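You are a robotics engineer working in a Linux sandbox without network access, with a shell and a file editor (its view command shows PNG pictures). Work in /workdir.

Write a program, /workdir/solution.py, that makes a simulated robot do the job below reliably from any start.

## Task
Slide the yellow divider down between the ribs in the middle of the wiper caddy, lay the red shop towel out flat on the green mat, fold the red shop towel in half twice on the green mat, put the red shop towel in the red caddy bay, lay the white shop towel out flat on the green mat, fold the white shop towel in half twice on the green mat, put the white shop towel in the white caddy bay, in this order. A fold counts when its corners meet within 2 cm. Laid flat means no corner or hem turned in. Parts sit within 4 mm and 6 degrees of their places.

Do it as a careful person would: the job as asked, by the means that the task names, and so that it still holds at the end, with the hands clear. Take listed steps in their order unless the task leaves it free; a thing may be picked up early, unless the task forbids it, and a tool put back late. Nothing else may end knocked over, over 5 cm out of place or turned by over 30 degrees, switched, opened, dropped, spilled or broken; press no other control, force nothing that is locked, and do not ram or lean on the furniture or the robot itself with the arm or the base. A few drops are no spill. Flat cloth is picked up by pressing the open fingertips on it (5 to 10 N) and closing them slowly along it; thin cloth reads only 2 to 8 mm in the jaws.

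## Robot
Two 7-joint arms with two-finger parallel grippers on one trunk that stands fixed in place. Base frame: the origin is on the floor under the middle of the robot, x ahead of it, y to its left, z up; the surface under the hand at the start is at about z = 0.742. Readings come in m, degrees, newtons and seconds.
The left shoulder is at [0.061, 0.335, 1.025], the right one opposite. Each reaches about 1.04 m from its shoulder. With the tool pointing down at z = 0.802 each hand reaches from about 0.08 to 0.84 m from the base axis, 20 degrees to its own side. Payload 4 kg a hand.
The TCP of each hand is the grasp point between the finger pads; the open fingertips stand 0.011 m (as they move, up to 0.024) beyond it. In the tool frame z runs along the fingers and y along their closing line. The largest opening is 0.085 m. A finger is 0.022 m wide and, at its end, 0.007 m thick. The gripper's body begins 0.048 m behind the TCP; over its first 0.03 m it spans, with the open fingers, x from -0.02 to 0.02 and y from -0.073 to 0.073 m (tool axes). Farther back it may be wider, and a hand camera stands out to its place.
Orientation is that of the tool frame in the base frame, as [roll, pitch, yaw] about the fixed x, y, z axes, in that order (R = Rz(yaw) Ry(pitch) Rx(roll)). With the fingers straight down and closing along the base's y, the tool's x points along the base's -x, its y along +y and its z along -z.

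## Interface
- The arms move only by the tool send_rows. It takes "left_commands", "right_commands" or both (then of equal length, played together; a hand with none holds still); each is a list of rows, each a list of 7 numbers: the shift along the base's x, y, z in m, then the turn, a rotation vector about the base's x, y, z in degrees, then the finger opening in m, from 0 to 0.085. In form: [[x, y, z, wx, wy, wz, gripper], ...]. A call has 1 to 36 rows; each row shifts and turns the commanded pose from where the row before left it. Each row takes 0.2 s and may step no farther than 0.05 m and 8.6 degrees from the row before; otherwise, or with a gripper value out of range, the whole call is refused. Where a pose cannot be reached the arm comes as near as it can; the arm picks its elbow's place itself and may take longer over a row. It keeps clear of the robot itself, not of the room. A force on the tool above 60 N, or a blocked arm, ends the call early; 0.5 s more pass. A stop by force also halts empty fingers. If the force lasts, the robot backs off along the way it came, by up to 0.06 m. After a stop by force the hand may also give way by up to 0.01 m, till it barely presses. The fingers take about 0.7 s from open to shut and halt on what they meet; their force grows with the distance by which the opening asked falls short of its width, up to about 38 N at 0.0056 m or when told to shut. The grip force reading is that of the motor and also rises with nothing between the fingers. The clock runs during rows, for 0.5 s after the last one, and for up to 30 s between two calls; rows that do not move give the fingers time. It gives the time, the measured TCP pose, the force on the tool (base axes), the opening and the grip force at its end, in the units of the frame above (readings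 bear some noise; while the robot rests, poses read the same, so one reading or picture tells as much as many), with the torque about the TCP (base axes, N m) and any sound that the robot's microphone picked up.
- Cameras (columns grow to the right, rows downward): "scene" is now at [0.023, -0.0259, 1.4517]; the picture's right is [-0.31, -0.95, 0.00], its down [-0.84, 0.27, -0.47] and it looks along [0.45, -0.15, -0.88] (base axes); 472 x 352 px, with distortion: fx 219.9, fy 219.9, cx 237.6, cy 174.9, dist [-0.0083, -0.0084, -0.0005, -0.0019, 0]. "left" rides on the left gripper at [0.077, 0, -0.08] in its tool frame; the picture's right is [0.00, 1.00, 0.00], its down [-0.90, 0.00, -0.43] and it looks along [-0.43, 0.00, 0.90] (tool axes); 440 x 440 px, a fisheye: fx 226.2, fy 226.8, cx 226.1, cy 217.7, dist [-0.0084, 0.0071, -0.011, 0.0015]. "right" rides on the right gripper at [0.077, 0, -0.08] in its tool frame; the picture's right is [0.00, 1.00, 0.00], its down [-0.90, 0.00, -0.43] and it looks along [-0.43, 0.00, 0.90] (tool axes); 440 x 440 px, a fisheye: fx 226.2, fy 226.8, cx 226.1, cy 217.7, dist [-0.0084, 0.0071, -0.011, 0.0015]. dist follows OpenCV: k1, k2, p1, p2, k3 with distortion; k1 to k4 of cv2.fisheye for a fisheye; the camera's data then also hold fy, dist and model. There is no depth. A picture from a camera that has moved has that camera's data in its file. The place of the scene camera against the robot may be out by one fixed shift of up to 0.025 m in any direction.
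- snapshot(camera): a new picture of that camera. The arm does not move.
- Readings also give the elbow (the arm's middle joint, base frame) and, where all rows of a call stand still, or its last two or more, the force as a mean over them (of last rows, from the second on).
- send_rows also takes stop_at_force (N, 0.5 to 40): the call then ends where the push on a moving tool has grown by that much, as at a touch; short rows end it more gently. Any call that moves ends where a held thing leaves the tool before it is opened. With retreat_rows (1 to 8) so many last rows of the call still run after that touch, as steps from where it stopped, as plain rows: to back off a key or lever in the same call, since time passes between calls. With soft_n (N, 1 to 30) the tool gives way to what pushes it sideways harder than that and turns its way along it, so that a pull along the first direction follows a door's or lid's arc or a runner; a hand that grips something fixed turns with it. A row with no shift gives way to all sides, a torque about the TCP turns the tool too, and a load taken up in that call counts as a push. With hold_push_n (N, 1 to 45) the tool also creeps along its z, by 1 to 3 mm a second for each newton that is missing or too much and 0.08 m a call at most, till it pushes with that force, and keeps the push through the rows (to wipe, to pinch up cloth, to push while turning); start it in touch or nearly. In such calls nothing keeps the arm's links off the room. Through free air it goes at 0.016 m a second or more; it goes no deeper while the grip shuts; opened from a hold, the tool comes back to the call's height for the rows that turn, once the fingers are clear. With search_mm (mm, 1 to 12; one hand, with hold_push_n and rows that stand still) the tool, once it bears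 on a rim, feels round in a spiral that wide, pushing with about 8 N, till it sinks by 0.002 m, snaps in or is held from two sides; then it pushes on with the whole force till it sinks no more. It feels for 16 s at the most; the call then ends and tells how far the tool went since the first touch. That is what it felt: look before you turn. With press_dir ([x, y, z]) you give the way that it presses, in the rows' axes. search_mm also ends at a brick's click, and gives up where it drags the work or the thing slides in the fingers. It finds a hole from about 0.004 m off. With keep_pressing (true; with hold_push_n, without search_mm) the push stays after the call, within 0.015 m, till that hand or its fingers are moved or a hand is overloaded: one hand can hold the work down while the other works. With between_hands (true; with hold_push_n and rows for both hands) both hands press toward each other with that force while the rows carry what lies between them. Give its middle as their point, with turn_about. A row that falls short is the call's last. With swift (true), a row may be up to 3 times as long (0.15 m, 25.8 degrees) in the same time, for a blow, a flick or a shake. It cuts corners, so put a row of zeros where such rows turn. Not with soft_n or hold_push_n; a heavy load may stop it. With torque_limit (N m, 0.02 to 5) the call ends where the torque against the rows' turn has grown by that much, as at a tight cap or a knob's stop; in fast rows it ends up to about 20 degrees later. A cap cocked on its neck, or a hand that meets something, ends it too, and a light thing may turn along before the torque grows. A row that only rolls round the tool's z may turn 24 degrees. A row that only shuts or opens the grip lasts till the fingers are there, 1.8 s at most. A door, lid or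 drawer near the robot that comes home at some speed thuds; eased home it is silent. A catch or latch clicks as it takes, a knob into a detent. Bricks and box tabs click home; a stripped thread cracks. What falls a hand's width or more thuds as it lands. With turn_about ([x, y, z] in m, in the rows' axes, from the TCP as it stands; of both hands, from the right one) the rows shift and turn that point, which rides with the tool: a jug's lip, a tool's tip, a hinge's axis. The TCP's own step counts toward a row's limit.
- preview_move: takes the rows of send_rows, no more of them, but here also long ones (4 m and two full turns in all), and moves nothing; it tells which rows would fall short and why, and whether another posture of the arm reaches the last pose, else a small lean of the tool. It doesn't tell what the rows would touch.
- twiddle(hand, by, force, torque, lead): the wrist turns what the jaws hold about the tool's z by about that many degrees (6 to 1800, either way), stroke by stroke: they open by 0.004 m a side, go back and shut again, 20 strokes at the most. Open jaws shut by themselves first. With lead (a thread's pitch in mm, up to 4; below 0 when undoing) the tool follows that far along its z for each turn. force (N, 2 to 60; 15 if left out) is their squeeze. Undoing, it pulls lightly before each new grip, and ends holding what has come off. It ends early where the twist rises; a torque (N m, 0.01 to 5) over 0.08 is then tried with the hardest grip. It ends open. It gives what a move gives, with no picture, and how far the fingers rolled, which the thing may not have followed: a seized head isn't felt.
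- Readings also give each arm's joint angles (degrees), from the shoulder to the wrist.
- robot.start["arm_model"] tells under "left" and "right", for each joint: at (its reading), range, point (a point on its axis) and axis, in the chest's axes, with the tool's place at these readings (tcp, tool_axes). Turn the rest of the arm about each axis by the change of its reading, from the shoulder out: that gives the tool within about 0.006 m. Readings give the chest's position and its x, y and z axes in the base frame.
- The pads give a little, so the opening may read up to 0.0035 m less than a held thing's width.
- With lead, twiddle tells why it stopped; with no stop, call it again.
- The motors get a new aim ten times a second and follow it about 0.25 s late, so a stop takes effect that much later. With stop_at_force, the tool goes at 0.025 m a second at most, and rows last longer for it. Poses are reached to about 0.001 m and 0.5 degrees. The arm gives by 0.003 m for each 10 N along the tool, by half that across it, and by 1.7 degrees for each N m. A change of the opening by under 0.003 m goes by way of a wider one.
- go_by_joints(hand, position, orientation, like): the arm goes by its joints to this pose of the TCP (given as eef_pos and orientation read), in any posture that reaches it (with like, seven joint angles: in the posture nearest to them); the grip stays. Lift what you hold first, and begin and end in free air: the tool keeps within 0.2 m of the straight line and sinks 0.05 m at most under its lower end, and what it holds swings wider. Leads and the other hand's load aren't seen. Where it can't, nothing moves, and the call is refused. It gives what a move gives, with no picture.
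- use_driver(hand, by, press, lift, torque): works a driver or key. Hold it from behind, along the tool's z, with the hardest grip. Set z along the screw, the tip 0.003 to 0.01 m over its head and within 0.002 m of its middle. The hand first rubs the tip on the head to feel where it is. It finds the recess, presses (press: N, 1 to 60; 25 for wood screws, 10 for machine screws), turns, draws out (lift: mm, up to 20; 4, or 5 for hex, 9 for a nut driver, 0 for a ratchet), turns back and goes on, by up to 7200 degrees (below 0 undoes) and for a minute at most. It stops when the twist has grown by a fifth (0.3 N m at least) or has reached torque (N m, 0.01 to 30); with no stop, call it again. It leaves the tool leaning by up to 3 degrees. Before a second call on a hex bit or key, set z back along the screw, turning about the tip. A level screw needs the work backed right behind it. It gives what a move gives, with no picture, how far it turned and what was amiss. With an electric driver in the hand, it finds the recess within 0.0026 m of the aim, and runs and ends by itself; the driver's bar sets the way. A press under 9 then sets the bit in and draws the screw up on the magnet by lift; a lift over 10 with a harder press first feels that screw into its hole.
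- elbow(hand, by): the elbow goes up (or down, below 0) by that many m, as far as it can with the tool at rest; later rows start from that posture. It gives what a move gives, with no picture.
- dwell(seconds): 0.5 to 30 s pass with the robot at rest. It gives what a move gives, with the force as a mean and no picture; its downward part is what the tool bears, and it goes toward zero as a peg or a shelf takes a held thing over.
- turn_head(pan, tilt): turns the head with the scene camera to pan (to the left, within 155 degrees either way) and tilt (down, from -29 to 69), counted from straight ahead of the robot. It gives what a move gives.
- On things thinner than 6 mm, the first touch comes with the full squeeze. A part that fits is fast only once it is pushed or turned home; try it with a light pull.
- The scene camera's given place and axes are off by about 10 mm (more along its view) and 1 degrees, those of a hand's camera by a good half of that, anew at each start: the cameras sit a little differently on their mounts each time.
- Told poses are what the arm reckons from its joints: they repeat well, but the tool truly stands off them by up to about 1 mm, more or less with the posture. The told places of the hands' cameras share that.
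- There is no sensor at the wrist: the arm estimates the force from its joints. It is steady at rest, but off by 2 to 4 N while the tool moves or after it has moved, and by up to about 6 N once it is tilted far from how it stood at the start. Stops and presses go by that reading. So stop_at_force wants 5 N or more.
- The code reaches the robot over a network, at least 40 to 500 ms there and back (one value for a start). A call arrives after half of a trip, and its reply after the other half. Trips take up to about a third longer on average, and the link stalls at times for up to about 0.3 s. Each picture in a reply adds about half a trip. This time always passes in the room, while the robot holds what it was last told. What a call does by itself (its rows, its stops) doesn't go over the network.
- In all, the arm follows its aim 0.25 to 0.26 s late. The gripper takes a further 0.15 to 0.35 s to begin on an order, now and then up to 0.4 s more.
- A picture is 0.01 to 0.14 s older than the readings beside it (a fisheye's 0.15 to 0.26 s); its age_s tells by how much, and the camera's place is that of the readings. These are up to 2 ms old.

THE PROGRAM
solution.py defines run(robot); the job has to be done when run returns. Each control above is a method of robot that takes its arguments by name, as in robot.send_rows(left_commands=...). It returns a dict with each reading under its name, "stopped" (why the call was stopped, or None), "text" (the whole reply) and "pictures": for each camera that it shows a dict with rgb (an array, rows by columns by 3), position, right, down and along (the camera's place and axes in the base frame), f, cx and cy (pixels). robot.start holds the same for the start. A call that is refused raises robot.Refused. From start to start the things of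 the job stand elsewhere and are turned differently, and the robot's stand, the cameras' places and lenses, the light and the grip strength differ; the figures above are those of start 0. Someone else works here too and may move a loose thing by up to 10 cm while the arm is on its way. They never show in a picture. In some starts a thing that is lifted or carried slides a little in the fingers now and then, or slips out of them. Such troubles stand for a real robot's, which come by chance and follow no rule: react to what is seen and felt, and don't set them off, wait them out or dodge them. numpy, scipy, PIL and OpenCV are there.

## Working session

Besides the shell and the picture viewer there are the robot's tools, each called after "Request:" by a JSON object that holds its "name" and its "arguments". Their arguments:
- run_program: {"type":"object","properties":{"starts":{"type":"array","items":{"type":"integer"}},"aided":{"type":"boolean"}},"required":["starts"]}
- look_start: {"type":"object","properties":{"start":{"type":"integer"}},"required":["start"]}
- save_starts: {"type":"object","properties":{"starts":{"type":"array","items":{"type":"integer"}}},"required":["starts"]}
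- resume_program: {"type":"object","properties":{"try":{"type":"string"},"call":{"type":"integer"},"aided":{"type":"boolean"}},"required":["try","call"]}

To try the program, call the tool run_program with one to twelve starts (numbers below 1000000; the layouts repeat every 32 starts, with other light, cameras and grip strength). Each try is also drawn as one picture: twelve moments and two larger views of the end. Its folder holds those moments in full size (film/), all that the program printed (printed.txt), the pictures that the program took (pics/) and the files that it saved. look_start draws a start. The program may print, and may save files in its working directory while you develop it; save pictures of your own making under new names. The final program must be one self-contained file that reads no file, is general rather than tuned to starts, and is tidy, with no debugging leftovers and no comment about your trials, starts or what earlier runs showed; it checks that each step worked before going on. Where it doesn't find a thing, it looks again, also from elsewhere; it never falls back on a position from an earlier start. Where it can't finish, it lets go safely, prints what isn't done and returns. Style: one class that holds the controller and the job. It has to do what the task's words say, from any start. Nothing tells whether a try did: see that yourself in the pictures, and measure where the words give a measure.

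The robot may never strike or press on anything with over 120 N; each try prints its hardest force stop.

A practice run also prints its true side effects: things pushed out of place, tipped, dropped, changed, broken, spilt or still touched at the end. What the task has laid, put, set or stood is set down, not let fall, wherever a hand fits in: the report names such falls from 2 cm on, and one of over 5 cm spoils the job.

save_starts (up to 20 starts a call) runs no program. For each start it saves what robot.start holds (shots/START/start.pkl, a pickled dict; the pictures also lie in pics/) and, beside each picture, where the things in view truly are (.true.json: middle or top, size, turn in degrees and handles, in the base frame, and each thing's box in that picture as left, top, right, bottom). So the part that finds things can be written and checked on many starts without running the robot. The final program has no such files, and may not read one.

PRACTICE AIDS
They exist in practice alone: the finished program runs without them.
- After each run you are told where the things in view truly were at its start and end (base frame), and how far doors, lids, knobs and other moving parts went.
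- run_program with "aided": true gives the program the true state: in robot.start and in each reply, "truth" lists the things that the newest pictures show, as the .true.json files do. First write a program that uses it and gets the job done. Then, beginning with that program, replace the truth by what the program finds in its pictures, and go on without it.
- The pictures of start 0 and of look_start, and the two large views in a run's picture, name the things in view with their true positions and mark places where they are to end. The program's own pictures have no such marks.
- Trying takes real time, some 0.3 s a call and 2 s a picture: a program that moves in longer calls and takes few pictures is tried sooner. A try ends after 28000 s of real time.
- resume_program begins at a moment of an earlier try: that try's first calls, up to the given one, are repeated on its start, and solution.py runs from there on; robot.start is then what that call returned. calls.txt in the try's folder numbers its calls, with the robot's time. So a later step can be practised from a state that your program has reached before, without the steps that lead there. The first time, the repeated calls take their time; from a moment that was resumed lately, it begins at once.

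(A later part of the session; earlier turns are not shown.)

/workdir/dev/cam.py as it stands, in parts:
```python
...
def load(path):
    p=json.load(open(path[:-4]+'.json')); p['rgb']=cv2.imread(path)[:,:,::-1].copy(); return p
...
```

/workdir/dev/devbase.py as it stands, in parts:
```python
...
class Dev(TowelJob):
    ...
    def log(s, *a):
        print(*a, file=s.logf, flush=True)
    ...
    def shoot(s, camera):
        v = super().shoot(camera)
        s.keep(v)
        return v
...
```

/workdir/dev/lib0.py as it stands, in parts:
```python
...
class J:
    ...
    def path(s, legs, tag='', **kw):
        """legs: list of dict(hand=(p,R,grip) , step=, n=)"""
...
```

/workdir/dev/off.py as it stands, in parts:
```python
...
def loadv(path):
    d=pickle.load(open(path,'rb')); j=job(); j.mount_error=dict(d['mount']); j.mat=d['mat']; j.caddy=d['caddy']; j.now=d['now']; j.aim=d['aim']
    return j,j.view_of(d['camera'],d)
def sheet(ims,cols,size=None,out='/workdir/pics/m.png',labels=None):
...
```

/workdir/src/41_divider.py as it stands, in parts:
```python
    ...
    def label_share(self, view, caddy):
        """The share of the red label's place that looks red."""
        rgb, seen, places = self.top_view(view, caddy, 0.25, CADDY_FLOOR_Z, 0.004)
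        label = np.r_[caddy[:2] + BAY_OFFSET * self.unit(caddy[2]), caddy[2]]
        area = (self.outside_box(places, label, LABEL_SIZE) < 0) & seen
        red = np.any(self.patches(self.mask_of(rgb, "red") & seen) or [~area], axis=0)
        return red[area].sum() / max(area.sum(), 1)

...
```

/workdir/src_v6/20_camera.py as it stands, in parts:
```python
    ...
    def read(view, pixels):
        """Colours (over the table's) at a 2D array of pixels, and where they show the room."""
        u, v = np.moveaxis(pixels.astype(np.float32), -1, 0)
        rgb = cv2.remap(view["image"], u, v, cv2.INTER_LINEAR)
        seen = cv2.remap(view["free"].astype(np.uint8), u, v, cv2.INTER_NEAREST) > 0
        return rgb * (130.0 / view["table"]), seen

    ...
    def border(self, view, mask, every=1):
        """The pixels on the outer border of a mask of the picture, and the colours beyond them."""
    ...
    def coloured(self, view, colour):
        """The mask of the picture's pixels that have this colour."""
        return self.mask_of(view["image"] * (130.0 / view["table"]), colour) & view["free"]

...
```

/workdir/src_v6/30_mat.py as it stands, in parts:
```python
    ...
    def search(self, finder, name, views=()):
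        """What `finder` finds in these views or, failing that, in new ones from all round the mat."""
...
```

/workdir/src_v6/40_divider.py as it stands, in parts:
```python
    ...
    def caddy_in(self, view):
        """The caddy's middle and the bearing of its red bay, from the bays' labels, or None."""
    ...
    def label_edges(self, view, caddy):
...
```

```bash
cd /workdir && cat > dev/lu.py <<'EOF'
import sys,re; sys.path.insert(0,'/workdir/dev')
from off import *
for d in sys.argv[1:]:
    print('==',d)
    L=open(d+'/log.txt').read()
    for f in sorted(glob.glob(d+'/v*')):
        if 'line_up' not in f and 'slide_in' not in f: continue
        v=pickle.load(open(f,'rb')); t=v['truth']; dv=t['yellow divider']; c=[x for k,x in t.items() if 'wiper caddy'==k or k=='caddy']
        n=int(f.split('/v')[-1][:4])
        if n<36 and d==sys.argv[1] and 'line_up' in f: print(t.keys(), dv, c)
        res=re.search(r'\[%d\] shoot.*?>> (line_up|slide_in)(.*?)\n'%n,L,re.S)
        print(n,f.split('_')[-2],dv.get('middle'),dv.get('turn'),c[0].get('middle') if c else None,c[0].get('turn') if c else None,'est',v['caddy'],'tcp',v['now'][v['camera']+'_eef_pos'],'T',v['now'][v['camera']+'_wrist_torque'],res[2] if res else '')
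EOF
python3 dev/lu.py runs/070_start0 runs/070_start6 runs/070_start23 runs/070_start1 | cut -c1-420
```

```text
== runs/070_start0
dict_keys(['yellow divider', 'red shop towel', 'green mat', 'red caddy bay', 'white shop towel', 'white caddy bay', 'wiper caddy', 'divider rest']) {'name': 'yellow divider', 'centre': [0.52, -0.476, 0.822], 'size': [0.194, 0.006, 0.06], 'yaw': -90.0, 'tilt': 0, 'foot_top_z': [0.792, 0.852]} [{'name': 'wiper caddy', 'centre': [0.52, -0.475, 0.762], 'size': [0.204, 0.4, 0.045], 'yaw': -90.0, 'tilt': 0, 'foot_top_z': [
33 line None None None None est [ 0.5206 -0.4742  0.3229] tcp [0.5202, -0.4758, 0.843] T [-0.07, 0.11, 0.06] (right, 0, 0.0000, -0.0012, 0.0000) = True
36 slide None None None None est [ 0.52   -0.4751  0.293 ] tcp [0.5191, -0.476, 0.8263] T [-0.61, -0.03, 0.22] (right, 0, 0.0000, -0.0012) = False
41 line None None None None est [ 0.52   -0.4751  0.293 ] tcp [0.5184, -0.4768, 0.8425] T [0.01, -0.07, -0.09] (right, 0, 0.0000, -0.0012, 0.0000) = False
51 line None None None None est [ 0.52   -0.4751  0.293 ] tcp [0.5198, -0.475, 0.8424] T [0.02, 0.02, 0.07] (right, 0, 0.0000, -0.0000, 0.0007) = True
57 line None None None None est [ 0.5198 -0.4749  0.3542] tcp [0.519, -0.4751, 0.8431] T [-0.04, 0.11, 0.03] (right, 0, 0.0000, -0.0000, -0.0007) = True
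60 slide None None None None est [ 0.5209 -0.4742  0.2486] tcp [0.5193, -0.4748, 0.8258] T [-0.66, 0.01, 0.15] (right, 0, 0.0000, -0.0000) = False
65 line None None None None est [ 0.5209 -0.4742  0.2486] tcp [0.5204, -0.4742, 0.8421] T [-0.08, 0.08, -0.02] (right, 0, 0.0000, -0.0000, 0.0014) = False
75 line None None None None est [ 0.5209 -0.4742  0.2486] tcp [0.52, -0.4675, 0.843] T [-0.15, -0.16, 0.12] (right, 0, 0.0000, 0.0061, -0.0014) = True
77 line None None None None est [ 0.5201 -0.4746  0.3297] tcp [0.5178, -0.4691, 0.8431] T [-0.03, 0.11, 0.06] (right, 0, 0.0000, 0.0061, -0.0014) = True
80 slide None None None None est [ 0.5209 -0.4741  0.2173] tcp [0.5179, -0.4682, 0.8267] T [-0.45, -0.23, -0.22] (right, 0, 0.0000, 0.0061) = False
85 line None None None None est [ 0.5209 -0.4741  0.2173] tcp [0.5211, -0.4684, 0.8431] T [-0.24, 0.17, 0.12] (right, 0, 0.0000, 0.0061, 0.0000) = False
109 line None None None None est [ 0.5183 -0.4743  0.4139] tcp [0.5184, -0.4771, 0.8432] T [-0.18, -0.07, 0.02] (right, 0, 0.0000, -0.0014, 0.0000) = True
112 slide None None None None est [ 0.5178 -0.4747  0.5625] tcp [0.517, -0.4749, 0.827] T [-0.48, -0.03, -0.16] (right, 0, 0.0000, -0.0014) = False
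117 line None None None None est [ 0.5178 -0.4747  0.5625] tcp [0.5163, -0.4761, 0.8422] T [0.0, -0.1, 0.02] (right, 0, 0.0000, -0.0014, 0.0000) = False
127 line None None None None est [ 0.5178 -0.4747  0.5625] tcp [0.518, -0.4678, 0.8431] T [-0.04, -0.09, 0.08] (right, 0, 0.0000, 0.0053, 0.0007) = False
137 line None None None None est [ 0.5178 -0.4747  0.5625] tcp [0.5176, -0.4719, 0.8428] T [-0.17, -0.26, 0.08] (right, 0, 0.0000, 0.0033, -0.0007) = True
139 line None None None None est [ 0.5167 -0.475   0.6316] tcp [0.5146, -0.472, 0.8427] T [-0.13, -0.04, -0.07] (right, 0, 0.0000, 0.0033, -0.0007) = True
142 slide None None None None est [ 0.5181 -0.4739  0.4701] tcp [0.516, -0.4704, 0.8266] T [-0.44, -0.24, 0.07] (right, 0, 0.0000, 0.0033) = False
147 line None None None None est [ 0.5181 -0.4739  0.4701] tcp [0.5173, -0.4712, 0.8425] T [0.01, 0.18, -0.01] (right, 0, 0.0000, 0.0033, 0.0014) = False
157 line None None None None est [ 0.5181 -0.4739  0.4701] tcp [0.5175, -0.4683, 0.8424] T [-0.1, -0.05, -0.11] (right, 0, 0.0000, 0.0045, -0.0014) = False
167 line None None None None est [ 0.5181 -0.4739  0.4701] tcp [0.5171, -0.4693, 0.8427] T [-0.18, -0.01, 0.1] (right, 0, 0.0000, 0.0041, 0.0000) = True
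169 line None None None None est [ 0.5163 -0.4747  0.6209] tcp [0.5147, -0.4712, 0.8429] T [-0.26, 0.06, 0.04] (right, 0, 0.0000, 0.0041, 0.0000) = True
172 slide None None None None est [ 0.518  -0.474   0.5727] tcp [0.5163, -0.4706, 0.8229] T [-0.15, 0.04, 0.1] (right, 0, 0.0000, 0.0041) = True
== runs/070_start6
33 line None None None None est [ 0.6205 -0.3252  0.1547] tcp [0.6206, -0.3253, 0.8545] T [-0.18, -0.18, 0.18] (right, 47, 0.0000, 0.0004, 0.0000) = True
36 slide None None None None est [ 0.6207 -0.3257  0.1099] tcp [0.621, -0.3267, 0.8365] T [-0.02, -0.18, 0.13] (right, 47, 0.0000, 0.0004) = False
40 line None None None None est [ 0.6207 -0.3257  0.1099] tcp [0.6211, -0.3256, 0.8546] T [-0.17, -0.21, 0.14] (right, 47, 0.0000, 0.0004, 0.0000) = False
50 line None None None None est [ 0.6207 -0.3257  0.1099] tcp [0.6207, -0.3276, 0.8533] T [-0.11, -0.13, 0.08] (right, 47, 0.0000, -0.0012, 0.0007) = True
53 slide None None None None est [ 0.6211 -0.3261  0.084 ] tcp [0.621, -0.3273, 0.8337] T [-0.2, -0.11, 0.29] (right, 47, 0.0000, -0.0012) = True
== runs/070_start23
40 line None None None None est [ 0.5196 -0.5262 -0.0052] tcp [0.5193, -0.5259, 0.8428] T [-0.16, -0.01, -0.01] (right, 0, 0.0000, -0.0003, 0.0000) = True
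43 slide None None None None est [ 0.5199 -0.5263 -0.0606] tcp [0.5204, -0.5266, 0.8258] T [-0.34, 0.03, -0.11] (right, 0, 0.0000, -0.0003) = False
48 line None None None None est [ 0.5199 -0.5263 -0.0606] tcp [0.5198, -0.5272, 0.843] T [-0.08, 0.08, 0.02] (right, 0, 0.0000, -0.0003, 0.0000) = False
76 line None None None None est [ 0.5196 -0.5258 -0.037 ] tcp [0.5198, -0.5245, 0.8431] T [-0.23, -0.03, -0.12] (right, 0, 0.0000, 0.0013, 0.0000) = True
79 slide None None None None est [ 0.5196 -0.526   0.0002] tcp [0.5197, -0.5245, 0.823] T [0.05, -0.06, -0.08] (right, 0, 0.0000, 0.0013) = True
== runs/070_start1
33 line None None None None est [ 0.5198 -0.4239  0.3318] tcp [0.5197, -0.4251, 0.8467] T [0.01, 0.18, 0.08] (right, 15, 0.0000, -0.0006, 0.0000) = True
36 slide None None None None est [ 0.5204 -0.4243  0.237 ] tcp [0.5203, -0.4241, 0.8265] T [0.06, 0.09, 0.11] (right, 15, 0.0000, -0.0006) = True
```

```bash
cd /workdir && for s in 3 8; do awk '/DO insert_divider/,/DO spread/' runs/070_start$s/log.txt | grep  "choose_hold\|line_up\|TROUBLE\|DO \|slide_in(" | cut -c1-150; done; cat > /tmp/a.py <<'EOF'
import sys; sys.path.insert(0,'/workdir/dev')
from off import *
ims=[]
for s in (3,8):
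    for f in sorted(glob.glob(f'/workdir/runs/070_start{s}/v*line_up*'))[:1]:
        j,v=loadv(f); im=np.array(v['rgb']); c=np.array(v['truth']['wiper caddy']['centre']); print(j.caddy,c,j.caddy_in(v),j.label_share(v,j.caddy))
        px,_=j.border(v,j.coloured(v,'red'),every=2)
        for p in px: cv2.circle(im,tuple(np.round(p).astype(int)),1,(0,255,255),-1)
        px=j.label_edges(v,j.caddy); print(len(px))
        for p in px: cv2.circle(im,tuple(np.round(p).astype(int)),1,(0,0,255),-1)
        ims.append(im)
for d in ('070_start2','070_start9','070_start18'):
    L=open('/workdir/runs/'+d+'/log.txt').read().split('\n'); k=[i for i,l in enumerate(L) if 'TROUBLE in insert' in l][0]
    import re
    n=[int(re.match(r'\[(\d+)\]',l)[1]) for l in L[k:] if ' shoot ' in l][:4]
    print(d,n)
    for m in n[1:3]:
        v=pickle.load(open(glob.glob(f'/workdir/runs/{d}/v{m:04d}_*')[0],'rb')); ims.append(np.asarray(v['rgb'])); print(v['truth']['yellow divider'])
sheet(ims,4,size=360)
EOF
python3 /tmp/a.py
```

```text
   DO insert_divider t 43.7
   DO locate_caddy t 43.7
   >> choose_hold(([ 0.84   -0.0823  0.7741], [  0.05   0.04 111.67])) = (left, 111.6705, 54, 0.0000)
[31] t=72.9 line_up<wrapped | l13 [0.6226, -0.3741, 0.8645] F=[-0.7, -0.4, 1.7] gap=6.0 g=43.9 j7=71
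[32] t=74.4 line_up<wrapped | l3 [0.6195, -0.3744, 0.8549] F=[-1.7, -0.4, 1.1] gap=6.0 g=43.4 j7=72
[33] shoot left line_up
   TROUBLE in insert_divider the caddy's labels were not seen well
   DO withdraw t 89.1
   DO insert_divider t 95.8
   DO locate_caddy t 95.8
   >> choose_hold(([0.5814 0.0076 0.7731], [ 0.    0.   90.46])) = (right, -89.5386, 0, 0.0000)
   DO level_divider t 126.9
[64] t=144.6 line_up<wrapped | r10 [0.6202, -0.3756, 0.8507] F=[1.0, 0.2, 1.5] gap=6.0 g=43.2 j7=96
[65] t=146.0 line_up<wrapped | r3 [0.6199, -0.3758, 0.8427] F=[1.4, -0.2, -0.6] gap=6.0 g=43.6 j7=95
[66] shoot right line_up
[67] t=148.2 line_up<wrapped | r1 [0.62, -0.3758, 0.8425] F=[0.6, -0.8, -0.7] gap=6.0 g=43.1 j7=95
   >> line_up(right, 0, 0.0000, 0.0002, 0.0000) = True
   >> slide_in(right, 0, 0.0000, 0.0002) = True
   DO spread t 163.5
   DO insert_divider t 36.2
   DO locate_caddy t 36.2
   >> choose_hold(([ 0.8539 -0.2093  0.7743], [-0.04  0.07 87.97])) = (right, -110.0282, 54, 0.0000)
   DO level_divider t 68.5
[40] t=85.4 line_up<wrapped | r10 [0.6189, -0.5264, 0.8624] F=[1.0, -0.5, -0.3] gap=6.1 g=25.1 j7=119
[41] t=86.6 line_up<wrapped | r3 [0.6194, -0.5258, 0.8545] F=[1.5, 0.0, -0.7] gap=6.1 g=25.0 j7=120
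[42] shoot right line_up
   TROUBLE in insert_divider the caddy's labels were not seen well
   DO withdraw t 98.7
   DO insert_divider t 103.2
   DO locate_caddy t 103.2
   >> choose_hold(([ 0.5822 -0.2366  0.7739], [-0.   -0.   90.29])) = (right, -89.7144, 0, 0.0000)
[66] t=132.7 line_up<wrapped | r10 [0.6199, -0.524, 0.8503] F=[-0.4, 0.2, -0.2] gap=6.1 g=24.6 j7=104
[67] t=134.0 line_up<wrapped | r3 [0.6193, -0.524, 0.8426] F=[0.1, 0.6, 0.3] gap=6.1 g=24.9 j7=104
[68] shoot right line_up
[69] t=135.6 line_up<wrapped | r1 [0.6206, -0.5245, 0.8424] F=[0.0, 1.0, -0.1] gap=6.1 g=24.7 j7=104
   >> line_up(right, 0, 0.0000, 0.0003, 0.0000) = True
   >> slide_in(right, 0, 0.0000, 0.0003) = True
   DO spread t 149.6
[ 0.6205 -0.3756  0.2493] [ 0.62  -0.375  0.762] None 0.9565217391304348
32
[ 0.6198 -0.5243  0.3183] [ 0.62  -0.525  0.762] None 0.9833333333333333
34
070_start2 [39, 41, 43, 45]
{'name': 'yellow divider', 'centre': [0.595, -0.199, 0.796], 'size': [0.194, 0.006, 0.06], 'yaw': -90.0, 'tilt': 15, 'foot_top_z': [0.742, 0.85]}
{'name': 'yellow divider', 'centre': [0.595, -0.199, 0.796], 'size': [0.194, 0.006, 0.06], 'yaw': -90.0, 'tilt': 15, 'foot_top_z': [0.742, 0.85]}
070_start9 [36, 38, 40, 42]
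{'name': 'yellow divider', 'centre': [0.594, -0.344, 0.772], 'size': [0.194, 0.006, 0.06], 'yaw': -89.0, 'tilt': 90, 'foot_top_z': [0.744, 0.8]}
{'name': 'yellow divider', 'centre': [0.594, -0.344, 0.772], 'size': [0.194, 0.006, 0.06], 'yaw': -89.0, 'tilt': 90, 'foot_top_z': [0.744, 0.8]}
070_start18 [36, 38, 40, 42]
{'name': 'yellow divider', 'centre': [0.692, -0.409, 0.779], 'size': [0.194, 0.006, 0.06], 'yaw': -100.0, 'tilt': 93, 'foot_top_z': [0.742, 0.816]}
{'name': 'yellow divider', 'centre': [0.692, -0.409, 0.779], 'size': [0.194, 0.006, 0.06], 'yaw': -100.0, 'tilt': 93, 'foot_top_z': [0.742, 0.816]}
```

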